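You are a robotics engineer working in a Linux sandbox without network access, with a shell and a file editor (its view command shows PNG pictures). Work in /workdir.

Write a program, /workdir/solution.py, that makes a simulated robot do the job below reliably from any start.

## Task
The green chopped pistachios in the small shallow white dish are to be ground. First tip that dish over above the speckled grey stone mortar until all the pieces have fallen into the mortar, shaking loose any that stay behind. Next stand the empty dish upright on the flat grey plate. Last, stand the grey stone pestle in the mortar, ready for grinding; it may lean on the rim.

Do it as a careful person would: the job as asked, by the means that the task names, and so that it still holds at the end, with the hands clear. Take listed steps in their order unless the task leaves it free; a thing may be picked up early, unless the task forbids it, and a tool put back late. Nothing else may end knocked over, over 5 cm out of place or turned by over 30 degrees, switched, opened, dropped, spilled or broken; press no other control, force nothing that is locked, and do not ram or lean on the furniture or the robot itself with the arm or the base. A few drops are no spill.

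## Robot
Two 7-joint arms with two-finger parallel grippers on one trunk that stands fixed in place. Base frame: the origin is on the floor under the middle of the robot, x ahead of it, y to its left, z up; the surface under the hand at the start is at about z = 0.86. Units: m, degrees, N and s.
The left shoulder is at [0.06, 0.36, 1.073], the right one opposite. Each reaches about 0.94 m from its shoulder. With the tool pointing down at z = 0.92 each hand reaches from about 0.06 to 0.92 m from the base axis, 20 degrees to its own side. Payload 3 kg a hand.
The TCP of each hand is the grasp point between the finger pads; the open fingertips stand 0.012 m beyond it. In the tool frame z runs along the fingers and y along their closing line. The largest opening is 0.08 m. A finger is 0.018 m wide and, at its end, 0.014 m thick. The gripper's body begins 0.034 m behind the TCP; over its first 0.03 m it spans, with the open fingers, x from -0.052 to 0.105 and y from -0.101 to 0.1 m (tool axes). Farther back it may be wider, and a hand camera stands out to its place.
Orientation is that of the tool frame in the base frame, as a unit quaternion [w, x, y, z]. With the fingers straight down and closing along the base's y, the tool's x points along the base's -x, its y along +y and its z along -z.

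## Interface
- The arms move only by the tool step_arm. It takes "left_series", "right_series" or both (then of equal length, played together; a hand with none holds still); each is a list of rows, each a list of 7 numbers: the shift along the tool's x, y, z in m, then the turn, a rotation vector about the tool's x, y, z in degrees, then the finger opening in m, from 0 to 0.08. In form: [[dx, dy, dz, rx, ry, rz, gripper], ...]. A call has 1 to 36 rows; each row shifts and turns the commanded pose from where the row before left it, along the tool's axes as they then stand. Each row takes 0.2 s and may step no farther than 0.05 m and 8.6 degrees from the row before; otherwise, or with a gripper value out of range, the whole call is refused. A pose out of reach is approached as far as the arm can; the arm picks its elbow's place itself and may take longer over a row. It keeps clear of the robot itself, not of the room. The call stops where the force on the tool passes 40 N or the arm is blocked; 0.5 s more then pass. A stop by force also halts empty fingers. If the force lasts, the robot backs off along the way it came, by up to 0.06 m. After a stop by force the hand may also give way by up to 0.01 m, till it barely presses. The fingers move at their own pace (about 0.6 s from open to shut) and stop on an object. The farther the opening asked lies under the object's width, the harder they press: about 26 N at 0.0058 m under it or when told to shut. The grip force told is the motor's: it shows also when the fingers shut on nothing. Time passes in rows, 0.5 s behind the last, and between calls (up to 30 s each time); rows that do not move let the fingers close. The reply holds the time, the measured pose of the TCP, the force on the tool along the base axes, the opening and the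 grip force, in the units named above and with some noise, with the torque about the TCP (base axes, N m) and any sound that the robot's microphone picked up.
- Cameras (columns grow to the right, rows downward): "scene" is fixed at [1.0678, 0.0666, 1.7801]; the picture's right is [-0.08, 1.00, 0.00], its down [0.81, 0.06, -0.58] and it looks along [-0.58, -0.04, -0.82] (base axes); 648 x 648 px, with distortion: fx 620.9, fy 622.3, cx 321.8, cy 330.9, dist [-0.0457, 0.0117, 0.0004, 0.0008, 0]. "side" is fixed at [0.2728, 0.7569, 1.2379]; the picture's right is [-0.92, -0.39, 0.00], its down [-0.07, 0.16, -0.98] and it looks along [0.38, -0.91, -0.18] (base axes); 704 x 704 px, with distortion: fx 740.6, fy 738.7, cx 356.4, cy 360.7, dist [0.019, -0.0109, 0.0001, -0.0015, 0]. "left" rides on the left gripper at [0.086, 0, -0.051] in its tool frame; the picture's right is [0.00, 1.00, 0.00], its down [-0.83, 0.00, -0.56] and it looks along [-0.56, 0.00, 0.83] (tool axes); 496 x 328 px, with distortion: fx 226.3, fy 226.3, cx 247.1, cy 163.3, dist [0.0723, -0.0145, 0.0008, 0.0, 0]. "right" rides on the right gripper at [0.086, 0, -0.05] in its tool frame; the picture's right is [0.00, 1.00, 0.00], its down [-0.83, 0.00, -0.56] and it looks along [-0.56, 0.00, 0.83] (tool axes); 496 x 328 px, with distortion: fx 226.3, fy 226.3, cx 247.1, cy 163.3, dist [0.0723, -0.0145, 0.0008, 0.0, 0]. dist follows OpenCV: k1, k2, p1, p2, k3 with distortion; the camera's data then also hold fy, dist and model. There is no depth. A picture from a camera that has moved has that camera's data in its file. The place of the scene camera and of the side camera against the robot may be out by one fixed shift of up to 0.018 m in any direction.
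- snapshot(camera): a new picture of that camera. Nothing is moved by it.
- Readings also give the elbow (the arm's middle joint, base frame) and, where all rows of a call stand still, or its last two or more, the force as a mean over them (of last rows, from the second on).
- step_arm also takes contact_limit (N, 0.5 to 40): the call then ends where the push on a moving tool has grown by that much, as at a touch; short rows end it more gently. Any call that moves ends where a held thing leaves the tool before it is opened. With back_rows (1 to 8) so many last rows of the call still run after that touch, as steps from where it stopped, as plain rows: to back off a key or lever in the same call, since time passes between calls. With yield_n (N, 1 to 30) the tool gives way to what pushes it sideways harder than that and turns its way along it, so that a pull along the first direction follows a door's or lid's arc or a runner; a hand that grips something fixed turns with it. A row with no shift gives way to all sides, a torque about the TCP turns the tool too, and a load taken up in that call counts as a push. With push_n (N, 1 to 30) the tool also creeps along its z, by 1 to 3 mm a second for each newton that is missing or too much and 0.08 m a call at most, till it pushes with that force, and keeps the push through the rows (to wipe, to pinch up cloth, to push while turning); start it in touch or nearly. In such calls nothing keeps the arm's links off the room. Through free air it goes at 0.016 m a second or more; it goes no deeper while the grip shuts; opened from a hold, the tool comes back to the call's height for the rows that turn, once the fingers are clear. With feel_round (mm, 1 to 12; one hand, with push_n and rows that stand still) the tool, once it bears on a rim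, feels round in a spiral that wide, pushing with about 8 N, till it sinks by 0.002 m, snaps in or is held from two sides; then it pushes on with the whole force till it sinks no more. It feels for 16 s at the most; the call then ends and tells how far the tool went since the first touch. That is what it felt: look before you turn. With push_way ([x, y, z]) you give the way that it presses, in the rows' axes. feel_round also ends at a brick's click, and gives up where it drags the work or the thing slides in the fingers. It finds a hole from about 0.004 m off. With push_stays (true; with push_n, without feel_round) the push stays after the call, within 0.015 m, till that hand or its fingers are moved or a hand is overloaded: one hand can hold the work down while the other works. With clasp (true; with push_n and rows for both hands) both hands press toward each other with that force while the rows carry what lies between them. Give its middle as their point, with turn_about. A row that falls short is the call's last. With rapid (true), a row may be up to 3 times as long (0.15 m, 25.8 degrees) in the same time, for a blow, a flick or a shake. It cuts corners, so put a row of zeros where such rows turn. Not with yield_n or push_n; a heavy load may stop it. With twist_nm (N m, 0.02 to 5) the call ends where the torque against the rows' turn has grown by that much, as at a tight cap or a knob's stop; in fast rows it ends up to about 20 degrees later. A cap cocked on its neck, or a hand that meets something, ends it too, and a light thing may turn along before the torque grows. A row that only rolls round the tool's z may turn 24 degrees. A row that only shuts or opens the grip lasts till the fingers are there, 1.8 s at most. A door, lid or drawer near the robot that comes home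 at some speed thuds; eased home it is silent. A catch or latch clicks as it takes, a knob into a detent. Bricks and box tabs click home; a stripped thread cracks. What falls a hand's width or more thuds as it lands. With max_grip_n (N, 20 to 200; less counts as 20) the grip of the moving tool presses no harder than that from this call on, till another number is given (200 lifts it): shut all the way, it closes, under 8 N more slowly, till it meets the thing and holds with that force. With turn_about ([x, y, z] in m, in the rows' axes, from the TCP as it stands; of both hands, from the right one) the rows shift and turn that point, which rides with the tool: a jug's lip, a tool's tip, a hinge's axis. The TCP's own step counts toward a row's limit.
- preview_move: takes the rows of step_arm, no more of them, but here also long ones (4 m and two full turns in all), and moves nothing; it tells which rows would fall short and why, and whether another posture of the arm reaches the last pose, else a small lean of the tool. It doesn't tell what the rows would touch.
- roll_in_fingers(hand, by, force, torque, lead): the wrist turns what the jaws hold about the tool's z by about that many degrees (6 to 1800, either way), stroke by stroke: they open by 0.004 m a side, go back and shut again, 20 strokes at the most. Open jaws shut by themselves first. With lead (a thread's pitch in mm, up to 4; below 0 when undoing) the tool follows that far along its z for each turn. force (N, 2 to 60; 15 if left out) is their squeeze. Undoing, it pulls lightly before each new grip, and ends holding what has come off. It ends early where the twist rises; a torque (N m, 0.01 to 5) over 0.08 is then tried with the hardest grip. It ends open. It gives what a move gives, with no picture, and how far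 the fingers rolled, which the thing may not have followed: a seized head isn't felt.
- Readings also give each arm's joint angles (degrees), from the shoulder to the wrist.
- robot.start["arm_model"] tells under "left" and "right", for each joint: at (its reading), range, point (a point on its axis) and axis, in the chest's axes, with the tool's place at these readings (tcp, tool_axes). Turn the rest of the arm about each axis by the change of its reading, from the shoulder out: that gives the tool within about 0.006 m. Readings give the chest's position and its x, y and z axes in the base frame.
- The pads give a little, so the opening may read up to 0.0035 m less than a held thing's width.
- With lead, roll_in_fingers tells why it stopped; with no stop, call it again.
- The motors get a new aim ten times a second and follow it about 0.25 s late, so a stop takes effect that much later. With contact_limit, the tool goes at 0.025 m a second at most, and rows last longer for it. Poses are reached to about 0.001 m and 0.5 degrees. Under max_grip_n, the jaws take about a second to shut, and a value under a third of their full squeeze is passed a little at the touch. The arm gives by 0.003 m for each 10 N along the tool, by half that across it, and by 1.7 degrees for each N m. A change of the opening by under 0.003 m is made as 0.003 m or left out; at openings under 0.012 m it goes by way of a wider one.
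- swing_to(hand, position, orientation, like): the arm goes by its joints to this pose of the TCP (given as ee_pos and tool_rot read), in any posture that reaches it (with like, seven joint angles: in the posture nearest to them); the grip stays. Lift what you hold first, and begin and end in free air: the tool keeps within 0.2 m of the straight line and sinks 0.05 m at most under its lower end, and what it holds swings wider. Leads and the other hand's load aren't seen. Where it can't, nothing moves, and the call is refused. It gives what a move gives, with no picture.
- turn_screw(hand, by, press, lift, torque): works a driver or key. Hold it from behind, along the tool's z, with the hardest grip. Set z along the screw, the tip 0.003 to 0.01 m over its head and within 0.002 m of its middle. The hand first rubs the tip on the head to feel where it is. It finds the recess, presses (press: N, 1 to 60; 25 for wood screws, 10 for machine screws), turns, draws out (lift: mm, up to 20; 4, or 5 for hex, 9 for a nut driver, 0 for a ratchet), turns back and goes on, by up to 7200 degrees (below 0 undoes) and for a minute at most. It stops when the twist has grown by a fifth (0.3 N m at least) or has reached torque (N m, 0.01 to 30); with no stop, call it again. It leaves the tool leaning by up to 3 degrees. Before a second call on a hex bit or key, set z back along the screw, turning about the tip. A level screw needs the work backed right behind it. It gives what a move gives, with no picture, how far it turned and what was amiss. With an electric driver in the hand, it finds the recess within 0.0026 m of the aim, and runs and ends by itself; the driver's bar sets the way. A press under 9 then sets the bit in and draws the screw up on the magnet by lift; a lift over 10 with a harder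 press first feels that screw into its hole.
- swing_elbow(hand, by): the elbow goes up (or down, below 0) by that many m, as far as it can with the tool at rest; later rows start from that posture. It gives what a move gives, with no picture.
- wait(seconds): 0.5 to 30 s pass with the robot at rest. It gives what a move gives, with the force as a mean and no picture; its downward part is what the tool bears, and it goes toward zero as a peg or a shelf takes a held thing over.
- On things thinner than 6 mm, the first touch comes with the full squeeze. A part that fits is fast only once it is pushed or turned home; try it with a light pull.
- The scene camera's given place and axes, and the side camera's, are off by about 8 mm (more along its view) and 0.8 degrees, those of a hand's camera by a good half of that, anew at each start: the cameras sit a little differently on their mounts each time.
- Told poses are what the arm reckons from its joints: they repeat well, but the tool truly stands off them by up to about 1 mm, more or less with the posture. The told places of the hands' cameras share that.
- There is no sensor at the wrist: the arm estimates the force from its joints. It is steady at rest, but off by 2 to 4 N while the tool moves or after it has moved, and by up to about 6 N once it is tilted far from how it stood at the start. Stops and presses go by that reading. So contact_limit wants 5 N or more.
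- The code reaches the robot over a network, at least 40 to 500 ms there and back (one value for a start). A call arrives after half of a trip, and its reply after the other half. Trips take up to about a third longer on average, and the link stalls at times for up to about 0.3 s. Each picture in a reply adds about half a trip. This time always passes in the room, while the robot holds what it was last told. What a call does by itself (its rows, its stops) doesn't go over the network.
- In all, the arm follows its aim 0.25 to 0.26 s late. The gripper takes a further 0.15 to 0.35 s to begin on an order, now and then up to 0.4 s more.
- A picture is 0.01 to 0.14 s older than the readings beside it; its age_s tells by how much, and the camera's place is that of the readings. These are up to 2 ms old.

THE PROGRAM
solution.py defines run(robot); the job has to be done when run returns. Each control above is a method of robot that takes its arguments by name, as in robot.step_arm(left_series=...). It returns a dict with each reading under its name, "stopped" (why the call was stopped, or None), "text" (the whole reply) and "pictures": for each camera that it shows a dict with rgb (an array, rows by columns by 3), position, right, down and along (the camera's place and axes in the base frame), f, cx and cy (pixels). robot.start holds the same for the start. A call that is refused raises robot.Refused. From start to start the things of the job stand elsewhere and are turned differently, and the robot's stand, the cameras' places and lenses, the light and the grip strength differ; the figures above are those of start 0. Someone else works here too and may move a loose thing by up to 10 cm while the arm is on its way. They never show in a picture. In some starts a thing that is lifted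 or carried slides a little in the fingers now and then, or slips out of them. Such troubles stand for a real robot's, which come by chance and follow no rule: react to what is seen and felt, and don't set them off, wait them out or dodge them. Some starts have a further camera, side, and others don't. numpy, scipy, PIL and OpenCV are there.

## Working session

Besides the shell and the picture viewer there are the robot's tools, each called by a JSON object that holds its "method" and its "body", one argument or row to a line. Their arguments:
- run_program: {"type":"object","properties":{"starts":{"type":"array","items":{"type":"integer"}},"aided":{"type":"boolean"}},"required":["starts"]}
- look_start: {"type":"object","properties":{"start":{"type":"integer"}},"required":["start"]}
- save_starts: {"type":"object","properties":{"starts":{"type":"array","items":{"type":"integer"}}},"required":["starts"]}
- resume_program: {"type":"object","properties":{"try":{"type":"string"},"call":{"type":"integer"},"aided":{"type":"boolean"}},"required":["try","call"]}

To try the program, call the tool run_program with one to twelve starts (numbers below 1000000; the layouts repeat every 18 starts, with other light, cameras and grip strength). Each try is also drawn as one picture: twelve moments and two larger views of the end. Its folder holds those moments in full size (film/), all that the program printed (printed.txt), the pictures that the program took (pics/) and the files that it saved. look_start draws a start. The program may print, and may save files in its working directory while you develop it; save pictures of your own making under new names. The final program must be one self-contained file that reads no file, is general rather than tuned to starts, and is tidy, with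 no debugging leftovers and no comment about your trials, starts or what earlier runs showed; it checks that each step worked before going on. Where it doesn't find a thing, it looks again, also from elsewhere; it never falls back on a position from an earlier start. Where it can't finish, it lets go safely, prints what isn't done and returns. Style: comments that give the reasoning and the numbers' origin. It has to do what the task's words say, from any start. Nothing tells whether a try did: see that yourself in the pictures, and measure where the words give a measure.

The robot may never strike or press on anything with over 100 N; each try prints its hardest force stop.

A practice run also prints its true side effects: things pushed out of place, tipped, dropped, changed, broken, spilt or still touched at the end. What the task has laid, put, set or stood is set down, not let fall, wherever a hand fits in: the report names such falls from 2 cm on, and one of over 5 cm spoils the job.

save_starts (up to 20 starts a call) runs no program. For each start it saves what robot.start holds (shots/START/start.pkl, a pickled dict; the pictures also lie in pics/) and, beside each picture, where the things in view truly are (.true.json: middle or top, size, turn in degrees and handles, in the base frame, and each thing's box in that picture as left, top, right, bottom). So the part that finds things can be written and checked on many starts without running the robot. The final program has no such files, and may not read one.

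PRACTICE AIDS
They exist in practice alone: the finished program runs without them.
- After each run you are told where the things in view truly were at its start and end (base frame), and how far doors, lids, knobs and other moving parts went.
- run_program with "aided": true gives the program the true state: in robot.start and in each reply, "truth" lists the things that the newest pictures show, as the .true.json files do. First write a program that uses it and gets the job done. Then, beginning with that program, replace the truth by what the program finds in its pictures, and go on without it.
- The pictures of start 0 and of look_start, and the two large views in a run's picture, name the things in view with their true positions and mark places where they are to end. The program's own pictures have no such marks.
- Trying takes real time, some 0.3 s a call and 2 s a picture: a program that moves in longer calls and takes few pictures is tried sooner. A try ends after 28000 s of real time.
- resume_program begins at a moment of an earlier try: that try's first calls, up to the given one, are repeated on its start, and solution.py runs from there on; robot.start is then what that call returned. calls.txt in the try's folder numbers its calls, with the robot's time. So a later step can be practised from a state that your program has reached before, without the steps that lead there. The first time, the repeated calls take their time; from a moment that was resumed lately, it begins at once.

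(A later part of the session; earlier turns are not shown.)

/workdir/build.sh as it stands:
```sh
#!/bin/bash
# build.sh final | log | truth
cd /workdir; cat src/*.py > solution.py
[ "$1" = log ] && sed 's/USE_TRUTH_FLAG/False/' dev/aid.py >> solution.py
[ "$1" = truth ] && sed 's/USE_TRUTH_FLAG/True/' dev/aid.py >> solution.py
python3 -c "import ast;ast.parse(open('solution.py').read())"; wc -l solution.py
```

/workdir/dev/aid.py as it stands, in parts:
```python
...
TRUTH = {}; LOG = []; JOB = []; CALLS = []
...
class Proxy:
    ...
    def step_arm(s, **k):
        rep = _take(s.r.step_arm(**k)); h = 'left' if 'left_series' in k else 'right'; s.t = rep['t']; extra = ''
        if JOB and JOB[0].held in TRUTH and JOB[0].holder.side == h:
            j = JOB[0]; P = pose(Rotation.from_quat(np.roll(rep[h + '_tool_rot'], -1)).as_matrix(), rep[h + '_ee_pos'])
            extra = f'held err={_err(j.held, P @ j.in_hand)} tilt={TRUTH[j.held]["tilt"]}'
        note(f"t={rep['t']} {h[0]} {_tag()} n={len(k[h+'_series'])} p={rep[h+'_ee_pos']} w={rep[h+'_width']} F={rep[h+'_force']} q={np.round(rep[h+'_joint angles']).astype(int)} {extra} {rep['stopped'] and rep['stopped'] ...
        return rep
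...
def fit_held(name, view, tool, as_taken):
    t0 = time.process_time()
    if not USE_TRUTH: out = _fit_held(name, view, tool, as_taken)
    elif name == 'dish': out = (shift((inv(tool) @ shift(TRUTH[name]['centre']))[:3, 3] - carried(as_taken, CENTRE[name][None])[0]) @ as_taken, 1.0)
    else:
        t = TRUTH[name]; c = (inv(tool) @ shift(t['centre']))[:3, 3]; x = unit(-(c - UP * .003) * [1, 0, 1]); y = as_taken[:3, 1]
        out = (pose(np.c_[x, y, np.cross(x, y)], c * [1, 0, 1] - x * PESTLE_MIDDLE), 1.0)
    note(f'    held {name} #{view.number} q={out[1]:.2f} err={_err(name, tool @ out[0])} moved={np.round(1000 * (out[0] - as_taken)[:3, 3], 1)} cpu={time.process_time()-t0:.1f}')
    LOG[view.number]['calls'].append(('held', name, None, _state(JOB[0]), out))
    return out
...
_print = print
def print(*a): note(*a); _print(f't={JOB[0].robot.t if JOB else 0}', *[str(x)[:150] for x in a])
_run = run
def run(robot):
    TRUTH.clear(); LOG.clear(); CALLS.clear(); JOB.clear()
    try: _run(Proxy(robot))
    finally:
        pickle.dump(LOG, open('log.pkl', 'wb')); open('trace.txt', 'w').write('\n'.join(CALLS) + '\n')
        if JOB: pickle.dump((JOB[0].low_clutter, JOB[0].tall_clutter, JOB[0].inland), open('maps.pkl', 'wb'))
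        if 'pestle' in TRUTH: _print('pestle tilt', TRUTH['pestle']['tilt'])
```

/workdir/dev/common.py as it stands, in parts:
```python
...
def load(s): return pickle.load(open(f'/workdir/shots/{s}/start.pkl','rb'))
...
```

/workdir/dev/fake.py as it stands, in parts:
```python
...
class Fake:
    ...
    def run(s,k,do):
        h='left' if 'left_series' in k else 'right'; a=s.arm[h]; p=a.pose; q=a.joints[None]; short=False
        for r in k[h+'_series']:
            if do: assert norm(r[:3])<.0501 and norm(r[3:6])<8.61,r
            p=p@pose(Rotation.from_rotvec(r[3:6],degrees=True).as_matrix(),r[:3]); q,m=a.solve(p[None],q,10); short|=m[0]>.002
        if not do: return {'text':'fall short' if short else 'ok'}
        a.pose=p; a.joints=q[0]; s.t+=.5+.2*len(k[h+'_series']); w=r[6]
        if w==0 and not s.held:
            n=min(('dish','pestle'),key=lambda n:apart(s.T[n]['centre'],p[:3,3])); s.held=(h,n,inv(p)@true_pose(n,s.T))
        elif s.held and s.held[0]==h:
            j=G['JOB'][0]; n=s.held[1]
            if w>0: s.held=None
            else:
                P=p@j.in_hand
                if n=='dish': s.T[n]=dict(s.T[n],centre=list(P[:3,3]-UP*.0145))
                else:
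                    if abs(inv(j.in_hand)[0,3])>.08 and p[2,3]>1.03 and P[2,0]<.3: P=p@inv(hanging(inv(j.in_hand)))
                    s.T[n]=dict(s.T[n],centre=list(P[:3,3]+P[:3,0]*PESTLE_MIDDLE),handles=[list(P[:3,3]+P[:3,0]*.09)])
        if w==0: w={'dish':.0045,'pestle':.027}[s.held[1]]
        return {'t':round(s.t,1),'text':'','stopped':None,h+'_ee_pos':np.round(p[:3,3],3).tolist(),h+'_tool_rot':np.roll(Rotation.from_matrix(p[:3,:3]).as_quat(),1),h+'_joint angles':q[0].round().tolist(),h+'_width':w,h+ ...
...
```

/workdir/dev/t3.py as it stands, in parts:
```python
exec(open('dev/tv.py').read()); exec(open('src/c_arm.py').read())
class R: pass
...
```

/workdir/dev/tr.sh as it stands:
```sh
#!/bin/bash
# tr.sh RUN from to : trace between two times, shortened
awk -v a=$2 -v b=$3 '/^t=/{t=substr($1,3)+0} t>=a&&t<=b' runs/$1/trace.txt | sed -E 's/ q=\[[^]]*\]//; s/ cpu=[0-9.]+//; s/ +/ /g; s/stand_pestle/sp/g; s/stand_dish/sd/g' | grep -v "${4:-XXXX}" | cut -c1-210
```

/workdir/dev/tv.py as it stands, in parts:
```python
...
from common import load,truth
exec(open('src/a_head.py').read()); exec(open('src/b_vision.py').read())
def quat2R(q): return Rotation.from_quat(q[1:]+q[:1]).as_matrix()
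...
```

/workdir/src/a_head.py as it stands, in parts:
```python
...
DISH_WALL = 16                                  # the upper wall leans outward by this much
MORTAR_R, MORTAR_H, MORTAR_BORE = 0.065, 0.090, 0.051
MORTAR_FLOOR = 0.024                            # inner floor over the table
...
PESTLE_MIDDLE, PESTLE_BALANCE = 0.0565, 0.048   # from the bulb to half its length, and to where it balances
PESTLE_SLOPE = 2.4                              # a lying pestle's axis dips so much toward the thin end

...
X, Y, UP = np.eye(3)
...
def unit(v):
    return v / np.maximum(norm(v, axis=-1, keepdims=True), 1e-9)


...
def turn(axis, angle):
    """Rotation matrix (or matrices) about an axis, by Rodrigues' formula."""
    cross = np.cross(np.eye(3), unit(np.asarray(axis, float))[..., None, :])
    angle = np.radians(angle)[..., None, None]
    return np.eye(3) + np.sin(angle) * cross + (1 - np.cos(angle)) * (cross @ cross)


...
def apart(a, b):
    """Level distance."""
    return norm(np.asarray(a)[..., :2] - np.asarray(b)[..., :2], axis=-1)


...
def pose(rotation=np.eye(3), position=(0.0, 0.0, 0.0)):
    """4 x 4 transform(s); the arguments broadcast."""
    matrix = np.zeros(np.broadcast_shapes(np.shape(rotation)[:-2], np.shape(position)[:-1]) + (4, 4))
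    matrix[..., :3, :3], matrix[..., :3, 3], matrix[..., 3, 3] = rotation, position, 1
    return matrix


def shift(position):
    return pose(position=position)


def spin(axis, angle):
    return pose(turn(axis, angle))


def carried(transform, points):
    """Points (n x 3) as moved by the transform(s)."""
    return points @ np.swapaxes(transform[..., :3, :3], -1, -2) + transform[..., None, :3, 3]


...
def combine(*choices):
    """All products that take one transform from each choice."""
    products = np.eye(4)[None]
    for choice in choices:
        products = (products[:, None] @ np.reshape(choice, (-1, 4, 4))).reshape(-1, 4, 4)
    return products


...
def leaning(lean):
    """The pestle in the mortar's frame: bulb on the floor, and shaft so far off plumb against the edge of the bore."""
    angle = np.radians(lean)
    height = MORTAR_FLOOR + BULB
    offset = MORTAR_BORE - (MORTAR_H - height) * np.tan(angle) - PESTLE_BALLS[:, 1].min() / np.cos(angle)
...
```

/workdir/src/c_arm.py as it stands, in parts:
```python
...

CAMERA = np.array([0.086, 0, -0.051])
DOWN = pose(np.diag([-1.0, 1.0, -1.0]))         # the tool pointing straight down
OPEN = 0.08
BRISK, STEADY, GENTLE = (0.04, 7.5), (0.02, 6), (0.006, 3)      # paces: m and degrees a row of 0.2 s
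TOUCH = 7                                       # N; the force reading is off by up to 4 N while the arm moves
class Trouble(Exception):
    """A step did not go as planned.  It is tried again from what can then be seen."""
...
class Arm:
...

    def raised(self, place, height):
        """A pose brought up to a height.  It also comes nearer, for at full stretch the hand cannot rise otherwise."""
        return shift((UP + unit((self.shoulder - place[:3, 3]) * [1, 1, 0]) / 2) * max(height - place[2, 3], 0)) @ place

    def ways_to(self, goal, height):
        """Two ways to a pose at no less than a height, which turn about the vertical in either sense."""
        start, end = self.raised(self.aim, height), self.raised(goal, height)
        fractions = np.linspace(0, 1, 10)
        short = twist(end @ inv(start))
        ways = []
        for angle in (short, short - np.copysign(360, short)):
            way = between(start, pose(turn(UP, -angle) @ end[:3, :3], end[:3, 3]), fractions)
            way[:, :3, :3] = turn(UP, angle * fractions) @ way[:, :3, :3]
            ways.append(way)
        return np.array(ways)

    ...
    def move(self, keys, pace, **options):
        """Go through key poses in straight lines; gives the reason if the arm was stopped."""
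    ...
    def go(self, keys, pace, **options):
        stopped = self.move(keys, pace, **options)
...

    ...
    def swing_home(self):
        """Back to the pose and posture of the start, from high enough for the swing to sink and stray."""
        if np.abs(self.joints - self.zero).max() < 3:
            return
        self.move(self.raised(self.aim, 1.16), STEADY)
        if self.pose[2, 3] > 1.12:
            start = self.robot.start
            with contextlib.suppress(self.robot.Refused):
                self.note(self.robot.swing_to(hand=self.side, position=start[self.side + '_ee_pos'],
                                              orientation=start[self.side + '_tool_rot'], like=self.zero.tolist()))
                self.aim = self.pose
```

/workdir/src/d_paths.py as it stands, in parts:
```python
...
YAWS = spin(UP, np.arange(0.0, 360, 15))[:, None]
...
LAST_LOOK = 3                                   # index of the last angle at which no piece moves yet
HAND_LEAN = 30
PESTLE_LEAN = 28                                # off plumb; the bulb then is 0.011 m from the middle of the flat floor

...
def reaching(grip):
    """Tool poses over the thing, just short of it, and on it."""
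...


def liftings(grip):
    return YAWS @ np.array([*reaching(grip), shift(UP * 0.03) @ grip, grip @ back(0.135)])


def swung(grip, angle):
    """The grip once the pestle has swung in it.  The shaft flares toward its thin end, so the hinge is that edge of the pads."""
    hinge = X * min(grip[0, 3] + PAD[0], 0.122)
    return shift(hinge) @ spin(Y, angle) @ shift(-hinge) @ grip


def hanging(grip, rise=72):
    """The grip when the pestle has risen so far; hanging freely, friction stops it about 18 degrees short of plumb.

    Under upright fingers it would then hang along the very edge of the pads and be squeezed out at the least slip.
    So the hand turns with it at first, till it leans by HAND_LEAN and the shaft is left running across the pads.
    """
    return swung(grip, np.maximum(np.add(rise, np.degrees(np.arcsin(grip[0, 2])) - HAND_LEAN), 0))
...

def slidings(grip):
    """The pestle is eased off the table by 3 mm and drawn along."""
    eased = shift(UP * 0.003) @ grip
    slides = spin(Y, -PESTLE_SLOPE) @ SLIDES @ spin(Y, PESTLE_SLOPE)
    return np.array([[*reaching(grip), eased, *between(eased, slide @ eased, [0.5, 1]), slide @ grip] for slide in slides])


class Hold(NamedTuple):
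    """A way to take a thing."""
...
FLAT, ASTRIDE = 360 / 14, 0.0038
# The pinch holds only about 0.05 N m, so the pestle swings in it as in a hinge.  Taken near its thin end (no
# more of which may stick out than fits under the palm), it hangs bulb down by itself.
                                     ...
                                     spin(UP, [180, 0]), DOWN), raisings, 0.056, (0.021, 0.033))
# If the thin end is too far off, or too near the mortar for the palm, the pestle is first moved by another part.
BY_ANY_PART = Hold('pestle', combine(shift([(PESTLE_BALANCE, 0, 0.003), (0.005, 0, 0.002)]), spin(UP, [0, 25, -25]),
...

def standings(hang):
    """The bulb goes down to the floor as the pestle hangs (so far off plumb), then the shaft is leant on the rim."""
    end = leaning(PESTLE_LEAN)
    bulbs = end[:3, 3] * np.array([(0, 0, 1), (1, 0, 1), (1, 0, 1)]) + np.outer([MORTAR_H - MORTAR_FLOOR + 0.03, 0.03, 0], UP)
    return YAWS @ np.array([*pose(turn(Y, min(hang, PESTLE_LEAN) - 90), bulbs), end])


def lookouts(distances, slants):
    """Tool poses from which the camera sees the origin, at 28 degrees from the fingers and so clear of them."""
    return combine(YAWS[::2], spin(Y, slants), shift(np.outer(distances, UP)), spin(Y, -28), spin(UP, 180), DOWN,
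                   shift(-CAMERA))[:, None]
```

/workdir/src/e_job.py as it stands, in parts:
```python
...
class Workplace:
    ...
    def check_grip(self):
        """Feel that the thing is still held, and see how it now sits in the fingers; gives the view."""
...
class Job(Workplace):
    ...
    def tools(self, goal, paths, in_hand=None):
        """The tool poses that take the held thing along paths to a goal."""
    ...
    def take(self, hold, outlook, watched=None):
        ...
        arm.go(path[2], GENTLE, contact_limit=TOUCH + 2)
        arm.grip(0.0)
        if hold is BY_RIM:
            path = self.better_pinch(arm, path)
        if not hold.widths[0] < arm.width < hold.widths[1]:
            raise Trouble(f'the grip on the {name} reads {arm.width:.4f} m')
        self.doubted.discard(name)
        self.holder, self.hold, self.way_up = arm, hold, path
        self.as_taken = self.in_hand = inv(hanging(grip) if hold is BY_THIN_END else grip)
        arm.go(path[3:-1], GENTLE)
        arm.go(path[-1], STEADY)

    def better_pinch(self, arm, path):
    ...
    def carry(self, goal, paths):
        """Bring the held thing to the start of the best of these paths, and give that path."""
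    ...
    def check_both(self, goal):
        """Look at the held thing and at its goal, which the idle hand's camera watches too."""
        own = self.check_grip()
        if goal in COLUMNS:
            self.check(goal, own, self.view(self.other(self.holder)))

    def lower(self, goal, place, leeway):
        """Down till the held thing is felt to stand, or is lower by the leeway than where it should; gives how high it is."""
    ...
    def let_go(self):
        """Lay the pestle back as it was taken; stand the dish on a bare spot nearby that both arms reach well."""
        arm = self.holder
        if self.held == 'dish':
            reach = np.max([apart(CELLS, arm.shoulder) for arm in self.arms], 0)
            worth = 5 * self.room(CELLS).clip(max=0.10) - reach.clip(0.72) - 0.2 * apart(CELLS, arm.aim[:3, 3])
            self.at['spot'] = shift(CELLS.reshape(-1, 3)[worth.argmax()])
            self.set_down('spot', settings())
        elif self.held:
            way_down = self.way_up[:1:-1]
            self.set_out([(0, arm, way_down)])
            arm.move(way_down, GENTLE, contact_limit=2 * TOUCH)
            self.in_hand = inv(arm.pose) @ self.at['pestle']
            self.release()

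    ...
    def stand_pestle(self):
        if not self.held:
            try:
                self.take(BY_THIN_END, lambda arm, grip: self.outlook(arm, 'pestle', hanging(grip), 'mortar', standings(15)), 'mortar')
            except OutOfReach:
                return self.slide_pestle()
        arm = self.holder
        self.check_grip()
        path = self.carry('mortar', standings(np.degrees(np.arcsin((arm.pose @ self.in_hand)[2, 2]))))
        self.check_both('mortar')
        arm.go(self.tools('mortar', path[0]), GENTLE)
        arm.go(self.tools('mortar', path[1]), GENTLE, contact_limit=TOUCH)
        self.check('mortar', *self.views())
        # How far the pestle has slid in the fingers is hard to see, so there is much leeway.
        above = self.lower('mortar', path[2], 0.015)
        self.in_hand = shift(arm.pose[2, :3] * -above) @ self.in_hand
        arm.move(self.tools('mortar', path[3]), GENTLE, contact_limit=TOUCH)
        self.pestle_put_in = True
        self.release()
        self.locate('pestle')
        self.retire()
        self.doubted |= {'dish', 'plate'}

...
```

```bash
cd /workdir && python3 - <<'E'
import re
def sub(s,a,b):
    assert s.count(a)==1,(s.count(a),a); return s.replace(a,b)
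s=open('src/a_head.py').read()
s=sub(s,"0.065, 0.090, 0.051","0.065, 0.090, 0.049")
s=sub(s,"PESTLE_SLOPE = 2.4 ","PESTLE_KNOB = 0.122                             # from the bulb to the thickest place of the thin end\nPESTLE_SLOPE = 2.4 ")
open('src/a_head.py','w').write(s)

s=open('src/d_paths.py').read()
s=sub(s,"HAND_LEAN = 30\n","")
s=re.sub(r"PESTLE_LEAN = 28 .*","PESTLE_LEAN = 22                                # off plumb; from about 35 on, the bulb skids away over the pieces",s)
a=s.index('def liftings(grip):'); b=s.index('def slidings(grip):')
s=s[:a]+'''def liftings(grip):
    return YAWS @ np.array([*reaching(grip), shift(UP * 0.03) @ grip])


def swung(grip, angle=70):
    """The grip once the pestle has swung about its knob; friction ends a free swing some 20 degrees short of plumb."""
    return shift(X * PESTLE_KNOB) @ spin(Y, angle) @ shift(X * -PESTLE_KNOB) @ grip


def raisings(grip):
    """The fingers lift the thin end of the pestle in an arc about the bulb, which bears most of the weight meanwhile."""
    rise = np.array([15, 30, 45, 60, 75])
    return np.array([[*reaching(grip), *spin(Y, -rise) @ swung(grip, rise)]])


'''+s[b:]
a=s.index('# The pinch holds only about 0.05'); b=s.index('# If the thin end is too far off')
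s=s[:a]+'''# The pinch holds 0.1 to 0.16 N m.  Taken by the knob, the pestle (3 N) pulls with 0.2 N m: it swings as in a hinge
# and hangs bulb down by itself.  The fingertips then pass 0.002 to 0.005 m over the table.
BY_THIN_END = Hold('pestle', combine(shift([PESTLE_KNOB - 0.007, 0, 0.0015]), spin(Y, [0, 8, -8, 16, -15, 24]),
                                     spin(UP, [180, 0]), DOWN), raisings, 0.056, (0.021, 0.033))
'''+s[b:]
a=s.index('def standings(hang):'); b=s.index('def lookouts(')
s=s[:a]+'''def standings(hang):
    """The bulb goes down to the floor as the pestle hangs (so far off plumb), then the shaft is leant toward the rim.

    It stops 2 degrees short, for to push on past the rim would lever the bulb away.
    """
    bulb = leaning(PESTLE_LEAN)[:3, 3]
    bulbs = bulb * np.array([(0.5, 0, 1), (1, 0, 1), (1, 0, 1), (1, 0, 1)]) + np.outer([MORTAR_H - MORTAR_FLOOR + 0.025, 0.03, 0, 0], UP)
    return YAWS @ pose(turn(Y, np.array([min(hang, PESTLE_LEAN - 7)] * 3 + [PESTLE_LEAN - 2]) - 90), bulbs)


'''+s[b:]
open('src/d_paths.py','w').write(s)

s=open('src/c_arm.py').read()
a=s.index('    def raised(self'); b=s.index('    def ways_to(')
s=s[:a]+'''    def raised(self, place, height):
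        """A pose brought up to a height, and as much nearer as keeps the arm from being stretched more."""
        rise = UP * max(height - place[2, 3], 0)
        wrist = carried(place, WRIST[None])[0] - self.shoulder
        level = np.sqrt(max(norm(wrist), EASY_REACH) ** 2 - (wrist + rise)[2] ** 2)
        return shift(rise - unit(wrist * [1, 1, 0]) * max(norm(wrist[:2]) - level, 0)) @ place

'''+s[b:]
s=sub(s,"CAMERA = np.array([0.086, 0, -0.051])\n","CAMERA, WRIST = np.array([0.086, 0, -0.051]), np.array([0, 0, -0.21])\nEASY_REACH = 0.74                               # from shoulder to wrist; the arm is straight at 0.80\n")
s=sub(s,"        if np.abs(self.joints - self.zero).max() < 3:\n","        if np.abs(self.aim - self.rest).max() < 0.02:\n")
open('src/c_arm.py','w').write(s)

s=open('src/e_job.py').read()
s=sub(s,"inv(hanging(grip) if hold is BY_THIN_END else grip)","inv(swung(grip) if hold is BY_THIN_END else grip)")
s=sub(s,"        arm.go(path[3:-1], GENTLE)\n        arm.go(path[-1], STEADY)\n","        arm.go(path[3:], GENTLE)\n")
s=sub(s,"hanging(grip), 'mortar', standings(15))","swung(grip), 'mortar', standings(20))")
a=s.index("        self.check_grip()\n        path = self.carry('mortar', standings("); b=s.index("        self.pestle_put_in = True")
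s=s[:a]+'''        start = self.carry('mortar', standings(20))[0]
        self.check_both('mortar')
        paths = standings(np.degrees(np.arcsin((arm.pose @ self.in_hand)[2, 2])))
        path = paths[(paths[:, 0, :3, 1] @ start[:3, 1]).argmax()]
        arm.go(self.tools('mortar', path[0]), (0.01, 6))
        arm.go(self.tools('mortar', path[1]), GENTLE, contact_limit=TOUCH)
        self.check_both('mortar')
        # Pieces under the bulb, and how far the pestle has slid in the fingers, are hard to see: so much leeway.
        above = self.lower('mortar', path[2], 0.010)
        arm.move(shift(UP * above) @ self.tools('mortar', path[3]), GENTLE, contact_limit=TOUCH)
'''+s[b:]
s=sub(s,"            self.in_hand = inv(arm.pose) @ self.at['pestle']\n","            self.in_hand = inv(arm.pose) @ self.at['pestle']\n")
open('src/e_job.py','w').write(s)

s=open('dev/aid.py').read()
s=sub(s,"x = unit(-(c - UP * .003) * [1, 0, 1])","x = unit((carried(as_taken, X[None] * PESTLE_KNOB)[0] - c) * [1, 0, 1])")
open('dev/aid.py','w').write(s)
s=open('dev/fake.py').read()
s=re.sub(r"                    if abs\(inv\(j.in_hand\).*\n","",s)
s=s.replace("P[:3,3]-UP*.0145","P[:3,3]-P[:3,2]*.0145")
open('dev/fake.py','w').write(s)
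E
python3 - <<'E'
import sys; sys.path.insert(0,'/workdir/dev'); import os; os.chdir('/workdir'); from common import load
m=load(0)['arm_model']['left']; import numpy as np
print(np.round(m['point'],3), m['tcp'], m['range'])
E
./build.sh truth; time python3 dev/fake.py q $(seq 0 17) 2>&1 | grep -v 'tilt\|is done'
```

```text
[[ 0.06   0.36   0.   ]
 [ 0.06   0.36   0.   ]
 [-0.004  0.36   0.31 ]
 [ 0.077  0.354  0.326]
 [ 0.468  0.328  0.358]
 [ 0.468  0.328  0.358]
 [ 0.556  0.322  0.251]] [0.5558, 0.3225, 0.1507] [[-164.0, 164.0], [-99.0, 99.0], [-164.0, 164.0], [6.0, 174.0], [-164.0, 164.0], [-33.0, 179.0], [-209.0, 119.0]]
1404 solution.py
t=95.0 == 0 cpu 2.3 sim 95 pics 31
t=91.6 == 1 cpu 1.9 sim 92 pics 31
t=92.7 == 2 cpu 2.1 sim 93 pics 31
t=103.4 == 3 cpu 2.4 sim 103 pics 31
t=91.1 == 4 cpu 2.0 sim 91 pics 31
t=97.5 == 5 cpu 1.9 sim 98 pics 31
t=112.2 == 6 cpu 4.5 sim 112 pics 35
t=102.9 == 7 cpu 2.0 sim 103 pics 31
t=98.8 == 8 cpu 1.9 sim 99 pics 31
t=98.8 == 9 cpu 1.9 sim 99 pics 31
t=110.8 == 10 cpu 4.9 sim 111 pics 35
t=111.1 == 11 cpu 5.5 sim 111 pics 35
t=96.8 == 12 cpu 2.1 sim 97 pics 31
t=93.8 == 13 cpu 2.2 sim 94 pics 31
t=98.6 == 14 cpu 2.6 sim 99 pics 31
t=110.2 == 15 cpu 2.1 sim 110 pics 31
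t=106.7 == 16 cpu 5.6 sim 107 pics 35
t=96.3 == 17 cpu 2.1 sim 96 pics 31
real	0m50.719s
user	0m50.007s
sys	0m0.420s
```

```bash
cd /workdir && python3 - <<'E'
def sub(s,a,b):
    assert s.count(a)==1,(s.count(a),a); return s.replace(a,b)
s=open('src/e_job.py').read()
s=sub(s,"""        paths = standings(np.degrees(np.arcsin((arm.pose @ self.in_hand)[2, 2])))
""","""        hang = np.degrees(np.arcsin((arm.pose @ self.in_hand)[2, 2]))
        if hang > 40:
            raise Trouble(f'the pestle hangs {hang:.0f} degrees off plumb')
        paths = standings(hang)
""")
open('src/e_job.py','w').write(s)
s=open('dev/aid.py').read()
s=sub(s,"_print('pestle tilt', TRUTH['pestle']['tilt'])","_print('pestle lean', round(np.degrees(np.arccos(min((TRUTH['pestle']['centre'][2] - .9035) / .0565, 1)))), 'radial', round(1000 * apart(TRUTH['pestle']['centre'], TRUTH['mortar']['centre'])))")
s=sub(s,"w={rep[h+'_width']} F=","w={rep[h+'_width']} G={rep[h+'_grip_force']} F=")
s=sub(s,"*[str(x)[:150] for x in a]","*[str(x).replace('Trying again: ','').replace('; the commanded pose is now the measured one','')[:150] for x in a]")
open('dev/aid.py','w').write(s)
E
./build.sh truth
```

```text
1407 solution.py
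```

{"method": "run_program", "body": {
  "starts": [1,7,9,12,13,14,15,17],
  "aided": true
}}

```text
start 1: the program ran to its end; ended at 113 s after 85 calls; force stops 0; side effects: none; picture: runs/024_start1/film.png
truly, at the start (base frame, m): dish of chopped pistachios middle [0.902, 0.285, 0.875], turned 21.0 degrees; mortar middle [0.542, 0.06, 0.905], turned -108.0 degrees; side plate middle [0.542, -0.156, 0.87], turned -80.0 degrees; pestle middle [0.706, 0.179, 0.879], turned -96.0 degrees; mortar top [0.542, 0.06, 0.884], turned -108.0 degrees
truly, at the end (base frame, m): dish of chopped pistachios middle [0.537, -0.16, 0.881], turned -97.0 degrees; mortar middle [0.542, 0.06, 0.905], turned -108.0 degrees; side plate middle [0.542, -0.156, 0.87], turned -80.0 degrees; pestle middle [0.551, 0.079, 0.944], turned -96.0 degrees; mortar top [0.542, 0.06, 0.884], turned -108.0 degrees
truly, parts that move: kitchen scale tare button slides from 0 (shut) to 2 (open) mm: -0 at the start, -0 to -0 on the way, -0 at the end; utensil drawer slides from 0 (shut) to 340 (open) mm: 0 at the start, 0 to 0 on the way, 0 at the end
t=85.5 the pestle hangs 69 degrees off plumb.
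t=113.0 The job is done.
pestle lean 44 radial 21

start 7: the program ran to its end; ended at 173 s after 114 calls; force stops 0; side effects: none; picture: runs/024_start7/film.png
truly, at the start (base frame, m): dish of chopped pistachios middle [0.764, 0.158, 0.875], turned 7.0 degrees; mortar middle [0.6, 0.083, 0.905], turned 178.0 degrees; side plate middle [0.593, -0.269, 0.87], turned 72.0 degrees; pestle middle [0.859, 0.324, 0.879], turned 24.0 degrees; mortar top [0.6, 0.083, 0.884], turned 178.0 degrees
truly, at the end (base frame, m): dish of chopped pistachios middle [0.593, -0.269, 0.881], turned 28.0 degrees; mortar middle [0.6, 0.083, 0.905], turned 178.0 degrees; side plate middle [0.593, -0.269, 0.87], turned 72.0 degrees; pestle middle [0.569, 0.065, 0.958], turned 31.0 degrees; mortar top [0.6, 0.083, 0.884], turned 178.0 degrees
truly, parts that move: kitchen scale tare button slides from 0 (shut) to 2 (open) mm: -0 at the start, -0 to -0 on the way, -0 at the end; utensil drawer slides from 0 (shut) to 340 (open) mm: 0 at the start, 0 to 0 on the way, 0 at the end
t=87.5 the left arm stopped: stopped in row 20 (left hand): the held thing left the tool.
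t=129.4 the left arm stopped: stopped in row 11 (left hand): the held thing left the tool.
t=172.3 The job is done.
pestle lean 15 radial 36

start 9: the program ran to its end; ended at 103 s after 75 calls; force stops 0; side effects: none; picture: runs/024_start9/film.png
truly, at the start (base frame, m): dish of chopped pistachios middle [0.818, 0.084, 0.875], turned 0.0 degrees; mortar middle [0.536, 0.036, 0.905], turned 77.0 degrees; side plate middle [0.575, -0.351, 0.87], turned 24.0 degrees; pestle middle [0.551, 0.351, 0.879], turned 52.0 degrees; mortar top [0.536, 0.036, 0.884], turned 77.0 degrees
truly, at the end (base frame, m): dish of chopped pistachios middle [0.576, -0.351, 0.881], turned -91.0 degrees; mortar middle [0.536, 0.036, 0.905], turned 77.0 degrees; side plate middle [0.575, -0.351, 0.87], turned 24.0 degrees; pestle middle [0.505, 0.018, 0.958], turned 30.0 degrees; mortar top [0.536, 0.036, 0.884], turned 77.0 degrees
truly, parts that move: utensil drawer slides from 0 (shut) to 340 (open) mm: 0 at the start, 0 to 0 on the way, 0 at the end; kitchen scale tare button slides from 0 (shut) to 2 (open) mm: -0 at the start, -0 to -0 on the way, -0 at the end
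t=102.9 The job is done.
pestle lean 15 radial 36

start 12: the program ran to its end; ended at 112 s after 77 calls; force stops 0; side effects: none; picture: runs/024_start12/film.png
truly, at the start (base frame, m): dish of chopped pistachios middle [0.923, 0.226, 0.875], turned 108.0 degrees; mortar middle [0.762, 0.055, 0.905], turned -61.0 degrees; side plate middle [0.598, -0.368, 0.87], turned 101.0 degrees; pestle middle [0.717, 0.338, 0.879], turned -13.0 degrees
truly, at the end (base frame, m): dish of chopped pistachios middle [0.593, -0.348, 0.881], turned 34.0 degrees; mortar middle [0.762, 0.055, 0.905], turned -61.0 degrees; side plate middle [0.598, -0.368, 0.87], turned 101.0 degrees; pestle middle [0.741, 0.057, 0.944], turned -17.0 degrees
truly, parts that move: kitchen scale tare button slides from 0 (shut) to 2 (open) mm: -0 at the start, -0 to -0 on the way, -0 at the end; utensil drawer slides from 0 (shut) to 340 (open) mm: 0 at the start, 0 to 0 on the way, 0 at the end
t=111.0 The job is done.
pestle lean 44 radial 21

start 13: the program ran to its end; ended at 145 s after 82 calls; force stops 0; side effects: none; picture: runs/024_start13/film.png
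truly, at the start (base frame, m): dish of chopped pistachios middle [0.801, 0.288, 0.875], turned 100.0 degrees; mortar middle [0.671, 0.025, 0.905], turned -119.0 degrees; side plate middle [0.63, -0.246, 0.87], turned 18.0 degrees; pestle middle [0.603, 0.384, 0.879], turned 120.0 degrees; mortar top [0.671, 0.025, 0.884], turned -119.0 degrees
truly, at the end (base frame, m): dish of chopped pistachios middle [0.63, -0.246, 0.881], turned 25.0 degrees; mortar middle [0.671, 0.025, 0.905], turned -119.0 degrees; side plate middle [0.63, -0.246, 0.87], turned 18.0 degrees; pestle middle [0.678, -0.011, 0.955], turned 101.0 degrees; mortar top [0.671, 0.025, 0.884], turned -119.0 degrees
truly, parts that move: utensil drawer slides from 0 (shut) to 340 (open) mm: 0 at the start, 0 to 0 on the way, 0 at the end; kitchen scale tare button slides from 0 (shut) to 2 (open) mm: -0 at the start, -0 to -0 on the way, -0 at the end
t=83.0 the pestle is no longer where it was.
t=142.5 The job is done.
pestle lean 24 radial 37

start 14: the program ran to its end; ended at 114 s after 79 calls; force stops 0; side effects: none; picture: runs/024_start14/film.png
truly, at the start (base frame, m): dish of chopped pistachios middle [0.709, 0.114, 0.875], turned -4.0 degrees; mortar middle [0.558, 0.146, 0.905], turned -168.0 degrees; side plate middle [0.537, -0.203, 0.87], turned 105.0 degrees; pestle middle [0.661, 0.326, 0.879], turned -13.0 degrees; mortar top [0.558, 0.146, 0.884], turned -168.0 degrees; pinch bowl middle [0.813, -0.061, 0.881], turned -90.0 degrees
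truly, at the end (base frame, m): dish of chopped pistachios middle [0.537, -0.203, 0.881], turned 177.0 degrees; mortar middle [0.558, 0.146, 0.905], turned -168.0 degrees; side plate middle [0.537, -0.203, 0.87], turned 105.0 degrees; pestle middle [0.528, 0.127, 0.956], turned 31.0 degrees; mortar top [0.558, 0.146, 0.884], turned -168.0 degrees; pinch bowl middle [0.813, -0.061, 0.881], turned -90.0 degrees
truly, parts that move: utensil drawer slides from 0 (shut) to 340 (open) mm: 0 at the start, 0 to 0 on the way, 0 at the end; kitchen scale tare button slides from 0 (shut) to 2 (open) mm: -0 at the start, -0 to -0 on the way, -0 at the end
t=90.0 the pestle hangs 83 degrees off plumb.
t=113.2 The job is done.
pestle lean 22 radial 36

start 15: the program ran to its end; ended at 126 s after 77 calls; force stops 0; side effects: none; picture: runs/024_start15/film.png
truly, at the start (base frame, m): dish of chopped pistachios middle [0.907, 0.287, 0.875], turned -47.0 degrees; mortar middle [0.787, 0.108, 0.905], turned 20.0 degrees; side plate middle [0.601, -0.173, 0.87], turned -136.0 degrees; pestle middle [0.597, 0.374, 0.879], turned 107.0 degrees; mortar top [0.787, 0.108, 0.884], turned 20.0 degrees
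truly, at the end (base frame, m): dish of chopped pistachios middle [0.6, -0.173, 0.881], turned -124.0 degrees; mortar middle [0.787, 0.108, 0.905], turned 20.0 degrees; side plate middle [0.601, -0.173, 0.87], turned -135.0 degrees; pestle middle [0.817, 0.126, 0.958], turned -149.0 degrees; mortar top [0.787, 0.108, 0.884], turned 20.0 degrees
truly, parts that move: utensil drawer slides from 0 (shut) to 340 (open) mm: 0 at the start, 0 to 0 on the way, 0 at the end
t=117.2 the left arm stopped: it fell short.
t=126.1 The job is done.
pestle lean 15 radial 35

start 17: the program ran to its end; ended at 182 s after 103 calls; force stops 0; side effects: none; picture: runs/024_start17/film.png
truly, at the start (base frame, m): dish of chopped pistachios middle [0.781, 0.105, 0.875], turned 132.0 degrees; mortar middle [0.605, 0.083, 0.905], turned -164.0 degrees; side plate middle [0.547, -0.174, 0.87], turned 100.0 degrees; pestle middle [0.784, 0.28, 0.879], turned 158.0 degrees; mortar top [0.605, 0.083, 0.884], turned -164.0 degrees
truly, at the end (base frame, m): dish of chopped pistachios middle [0.547, -0.174, 0.881], turned 66.0 degrees; mortar middle [0.605, 0.083, 0.905], turned -164.0 degrees; side plate middle [0.547, -0.174, 0.87], turned 100.0 degrees; pestle middle [0.64, 0.076, 0.957], turned 167.0 degrees; mortar top [0.605, 0.083, 0.884], turned -164.0 degrees
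truly, parts that move: utensil drawer slides from 0 (shut) to 340 (open) mm: 0 at the start, 0 to 0 on the way, 0 at the end; kitchen scale tare button slides from 0 (shut) to 2 (open) mm: -0 at the start, -0 to -0 on the way, -0 at the end
t=28.7 the dish has slid in the fingers by 0.008 m.
t=179.1 The job is done.
pestle lean 19 radial 36
```

```bash
cd /workdir && for r in 1 12 14 15; do echo == $r; dev/tr.sh 024_start$r 0 400 'find mortar\|find plate\|find dish' | grep -A40 'grip<take<sp.*w=0.02' | sed -E 's/stopped in.*\): //; s/; the c.*//; s/the force on the tool changed by as much as was asked/TOUCH/' | cut -c1-190|grep -v 'find\|swing\|done'; done; grep -h -o 'grip<take<pour.* G=[0-9.]*' runs/024_*/trace.txt | awk '{print $(NF-1),$NF}' | grep -v 'w=0.01'|tr '\n' ';'
```

```text
== 1
t=72.2 l grip<take<sp n=1 p=[0.7113, 0.2371, 0.8783] w=0.0271 G=43.9 F=[-0.5, 0.9, 0.2] 
t=78.7 l take<sp n=30 p=[0.7035, 0.1527, 0.9994] w=0.0271 G=44.4 F=[-0.1, 1.4, -4.1] held err=[ 3.9 39.7 -44.9] tilt=15 
t=81.2 r stand_by<set_out<carry<sp n=9 p=[0.5423, -0.1826, 1.1755] w=0.08 G=0.0 F=[0.1, -2.6, -0.6] 
t=85.5 l set_out<carry<sp n=18 p=[0.5419, 0.0935, 1.113] w=0.0271 G=44.0 F=[-0.3, 1.5, -4.6] held err=[ -0.2 45.5 -39.1] tilt=23 
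 held pestle #21 q=1.00 err=[-0.3 0. 0. ] moved=[-77. -0. -80.2]
Trying again: the pestle hangs 69 degrees off plumb.
t=88.2 r stand_by<set_out<carry<sp n=9 p=[0.6628, -0.1507, 1.1758] w=0.08 G=0.0 F=[-1.3, -1.3, -0.2] 
t=92.4 l set_out<carry<sp n=18 p=[0.5518, 0.0945, 1.1084] w=0.0273 G=43.6 F=[-4.4, 1.7, -7.3] held err=[ -2.4 -10.7 2.8] tilt=86 
 held pestle #23 q=1.00 err=[ 0.4 -0.1 0. ] moved=[-70.3 -0. -60.6]
t=93.8 l sp n=3 p=[0.5458, 0.0748, 1.1129] w=0.0273 G=44.0 F=[-4.0, 1.4, -4.4] held err=[0.5 0.1 0.5] tilt=86 
t=96.8 l sp n=11 p=[0.5476, 0.0829, 1.0516] w=0.0273 G=43.4 F=[-3.0, 2.5, -5.9] held err=[ 0.3 -0.8 0.2] tilt=86 
 held pestle #25 q=1.00 err=[ 0.5 -0.1 0. ] moved=[-69.8 -0. -59.3]
t=99.1 l lower<sp n=7 p=[0.5483, 0.0826, 1.0219] w=0.0273 G=44.2 F=[-3.7, 2.5, -3.1] held err=[ 0.8 -0.1 -0.7] tilt=86 TOUCH
t=100.8 l sp n=5 p=[0.5551, 0.1095, 1.0176] w=0.0273 G=43.2 F=[-1.0, 1.9, 0.0] held err=[0.6 0.1 0.3] tilt=72 
t=102.4 l grip<release<sp n=1 p=[0.555, 0.1097, 1.0179] w=0.0563 G=0.0 F=[-1.2, 2.1, -0.8] 
t=104.0 l release<sp n=5 p=[0.5466, 0.0771, 1.0524] w=0.0563 G=0.0 F=[-1.8, 2.1, -3.6] 
t=105.0 l release<sp n=2 p=[0.5463, 0.0775, 1.0904] w=0.0563 G=0.0 F=[-3.3, 2.0, -2.3] 
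== 12
t=74.9 l grip<take<sp n=1 p=[0.6607, 0.3518, 0.8785] w=0.0271 G=38.3 F=[2.9, -0.5, 2.6] 
t=81.5 l take<sp n=30 p=[0.7422, 0.3317, 0.9996] w=0.0273 G=37.6 F=[-0.7, 0.4, -3.4] held err=[-9.4 2.5 -0.8] tilt=63 
t=84.8 r stand_by<set_out<carry<sp n=9 p=[0.7618, -0.189, 1.1762] w=0.08 G=0.0 F=[-1.1, 2.0, 0.9] 
t=90.8 l set_out<carry<sp n=27 p=[0.7295, 0.0634, 1.1137] w=0.0273 G=38.0 F=[1.7, -0.4, -0.3] held err=[-6.8 1.9 1.6] tilt=73 
 held pestle #21 q=1.00 err=[0. 0.1 0. ] moved=[-12. -0. -1.1]
t=92.0 l sp n=1 p=[0.729, 0.0635, 1.1139] w=0.0273 G=38.7 F=[2.1, 0.5, -2.4] held err=[-0.6 0.1 -0.6] tilt=76 
t=95.0 l sp n=10 p=[0.7226, 0.0656, 1.0553] w=0.0273 G=38.1 F=[0.1, 0.0, -1.5] held err=[-0. -0.4 -0.7] tilt=78 
 held pestle #23 q=1.00 err=[ 0.1 0.5 -0. ] moved=[-12.3 -0. -1.9]
t=97.6 l lower<sp n=7 p=[0.7225, 0.0655, 1.0258] w=0.0273 G=37.7 F=[0.8, 0.3, -0.4] held err=[ 0. -0.6 0.5] tilt=78 TOUCH
t=98.6 l sp n=2 p=[0.7128, 0.0683, 1.0239] w=0.0273 G=37.8 F=[3.4, -0.8, -0.1] held err=[0.3 0.1 0.6] tilt=74 
t=99.8 l grip<release<sp n=1 p=[0.7123, 0.0683, 1.0228] w=0.0563 G=0.1 F=[2.2, -0.3, 1.8] 
t=101.4 l release<sp n=5 p=[0.7173, 0.0667, 1.0733] w=0.0563 G=0.0 F=[1.8, 0.2, 0.7] 
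t=102.5 l release<sp n=2 p=[0.7088, 0.0705, 1.1035] w=0.0563 G=0.0 F=[2.5, 1.2, 0.9] 
== 14
t=74.8 l grip<take<sp n=1 p=[0.6042, 0.3397, 0.8776] w=0.0268 G=38.8 F=[2.0, -0.3, 2.6] 
t=81.4 l take<sp n=30 p=[0.6861, 0.3189, 0.9992] w=0.0271 G=37.9 F=[-0.4, 0.6, -3.5] held err=[-39.5 8.9 -61.2] tilt=2 
t=83.9 r stand_by<set_out<carry<sp n=9 p=[0.5577, -0.0951, 1.1772] w=0.0801 G=0.1 F=[-1.8, -0.8, 2.0] 
t=90.0 l set_out<carry<sp n=27 p=[0.5253, 0.1535, 1.1116] w=0.0271 G=37.7 F=[0.1, 0.3, -2.4] held err=[-47. 12.1 -55.5] tilt=10 
 held pestle #21 q=1.00 err=[0.1 0.2 0. ] moved=[ -81. -0. -110.8]
Trying again: the pestle hangs 83 degrees off plumb.
t=94.5 l set_out<carry<sp n=18 p=[0.5277, 0.1283, 1.1078] w=0.0271 G=37.6 F=[0.4, 2.5, -5.5] held err=[-0.2 0.1 -1. ] tilt=78 
 held pestle #23 q=1.00 err=[-0.1 0.2 -0. ] moved=[ -81.1 -0. -111. ]
t=95.6 l sp n=1 p=[0.5276, 0.1284, 1.107] w=0.0271 G=38.0 F=[0.7, 1.0, -4.9] held err=[ 0.3 -0.4 -0.8] tilt=78 
t=98.6 l sp n=11 p=[0.5193, 0.1244, 1.0466] w=0.0271 G=37.8 F=[0.4, 0.2, -5.7] held err=[ 0.2 -0.4 -0.2] tilt=78 
 held pestle #25 q=1.00 err=[-0.2 0.4 0. ] moved=[ -80.8 -0. -110.3]
t=101.1 l lower<sp n=7 p=[0.5196, 0.1244, 1.0166] w=0.0271 G=37.9 F=[2.6, 0.7, -3.2] held err=[ 0.1 -0.6 0. ] tilt=78 TOUCH
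t=102.0 l sp n=2 p=[0.5121, 0.1195, 1.0135] w=0.0271 G=38.3 F=[0.0, 0.1, -2.4] held err=[ 0.1 -0.4 -0.7] tilt=73 
t=103.2 l grip<release<sp n=1 p=[0.5121, 0.1195, 1.0135] w=0.0561 G=0.0 F=[0.4, 0.0, -2.6] 
t=104.8 l release<sp n=5 p=[0.552, 0.1425, 1.0315] w=0.0561 G=0.1 F=[1.6, 0.1, -3.6] 
t=106.0 l release<sp n=3 p=[0.5521, 0.1422, 1.0891] w=0.0561 G=0.0 F=[0.5, 1.0, -4.3] 
== 15
t=85.4 l grip<take<sp n=1 p=[0.6141, 0.3172, 0.8787] w=0.0274 G=28.3 F=[-0.1, 2.2, -0.7] 
t=92.0 l take<sp n=30 p=[0.5892, 0.3996, 0.9991] w=0.0274 G=27.9 F=[0.3, -1.3, -3.3] held err=[ 0.4 -2.2 3.7] tilt=70 
t=94.5 r stand_by<set_out<carry<sp n=9 p=[0.6663, -0.1021, 1.1755] w=0.0802 G=0.1 F=[0.3, -1.1, -0.8] 
t=102.4 l set_out<carry<sp n=36 p=[0.7292, 0.2236, 1.1362] w=0.0274 G=27.7 F=[-1.7, 1.9, -3.8] held err=[ 1. -0.3 4.6] tilt=77 
t=106.6 l set_out<carry<sp n=18 p=[0.8131, 0.1231, 1.1125] w=0.0274 G=27.9 F=[0.5, -0.1, -3.2] held err=[-0.2 -1.5 5.3] tilt=80 
 held pestle #21 q=1.00 err=[ 0.1 -0.3 -0. ] moved=[ 0.5 -0. 4.8]
t=107.8 l sp n=1 p=[0.8133, 0.1223, 1.1172] w=0.0274 G=28.4 F=[1.0, -2.1, -3.7] held err=[-0.5 -1.3 -0.3] tilt=80 
t=110.9 l sp n=11 p=[0.8206, 0.1272, 1.0564] w=0.0274 G=28.0 F=[0.5, 1.4, -2.4] held err=[-0.3 -0.3 -0.1] tilt=80 
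 held pestle #23 q=1.00 err=[ 0.1 -0.1 -0. ] moved=[ 1.1 -0. 4.9]
t=113.5 l lower<sp n=7 p=[0.8205, 0.1269, 1.028] w=0.0274 G=27.7 F=[0.2, 1.6, -4.3] held err=[ 0.7 -0.9 0.7] tilt=79 TOUCH
t=114.7 l sp n=3 p=[0.8312, 0.1334, 1.0252] w=0.0274 G=27.9 F=[-0.2, -1.5, 0.5] held err=[-0.4 -0.6 0.3] tilt=74 
t=115.9 l grip<release<sp n=1 p=[0.8311, 0.1337, 1.0244] w=0.0562 G=0.1 F=[0.5, -1.9, 0.2] 
t=117.2 l release<sp n=5 p=[0.8271, 0.1322, 1.0535] w=0.0562 G=0.0 F=[-1.1, -0.1, 0.7] 
Trying again: the left arm stopped: it fell short.
w=0.0027 G=44.0;w=0.004 G=38.4;w=0.0044 G=33.3;w=0.0044 G=38.0;w=0.0034 G=28.0;w=0.0029 G=39.8;w=0.0043 G=39.1;w=0.004 G=40.9;w=0.0042 G=25.6;
```

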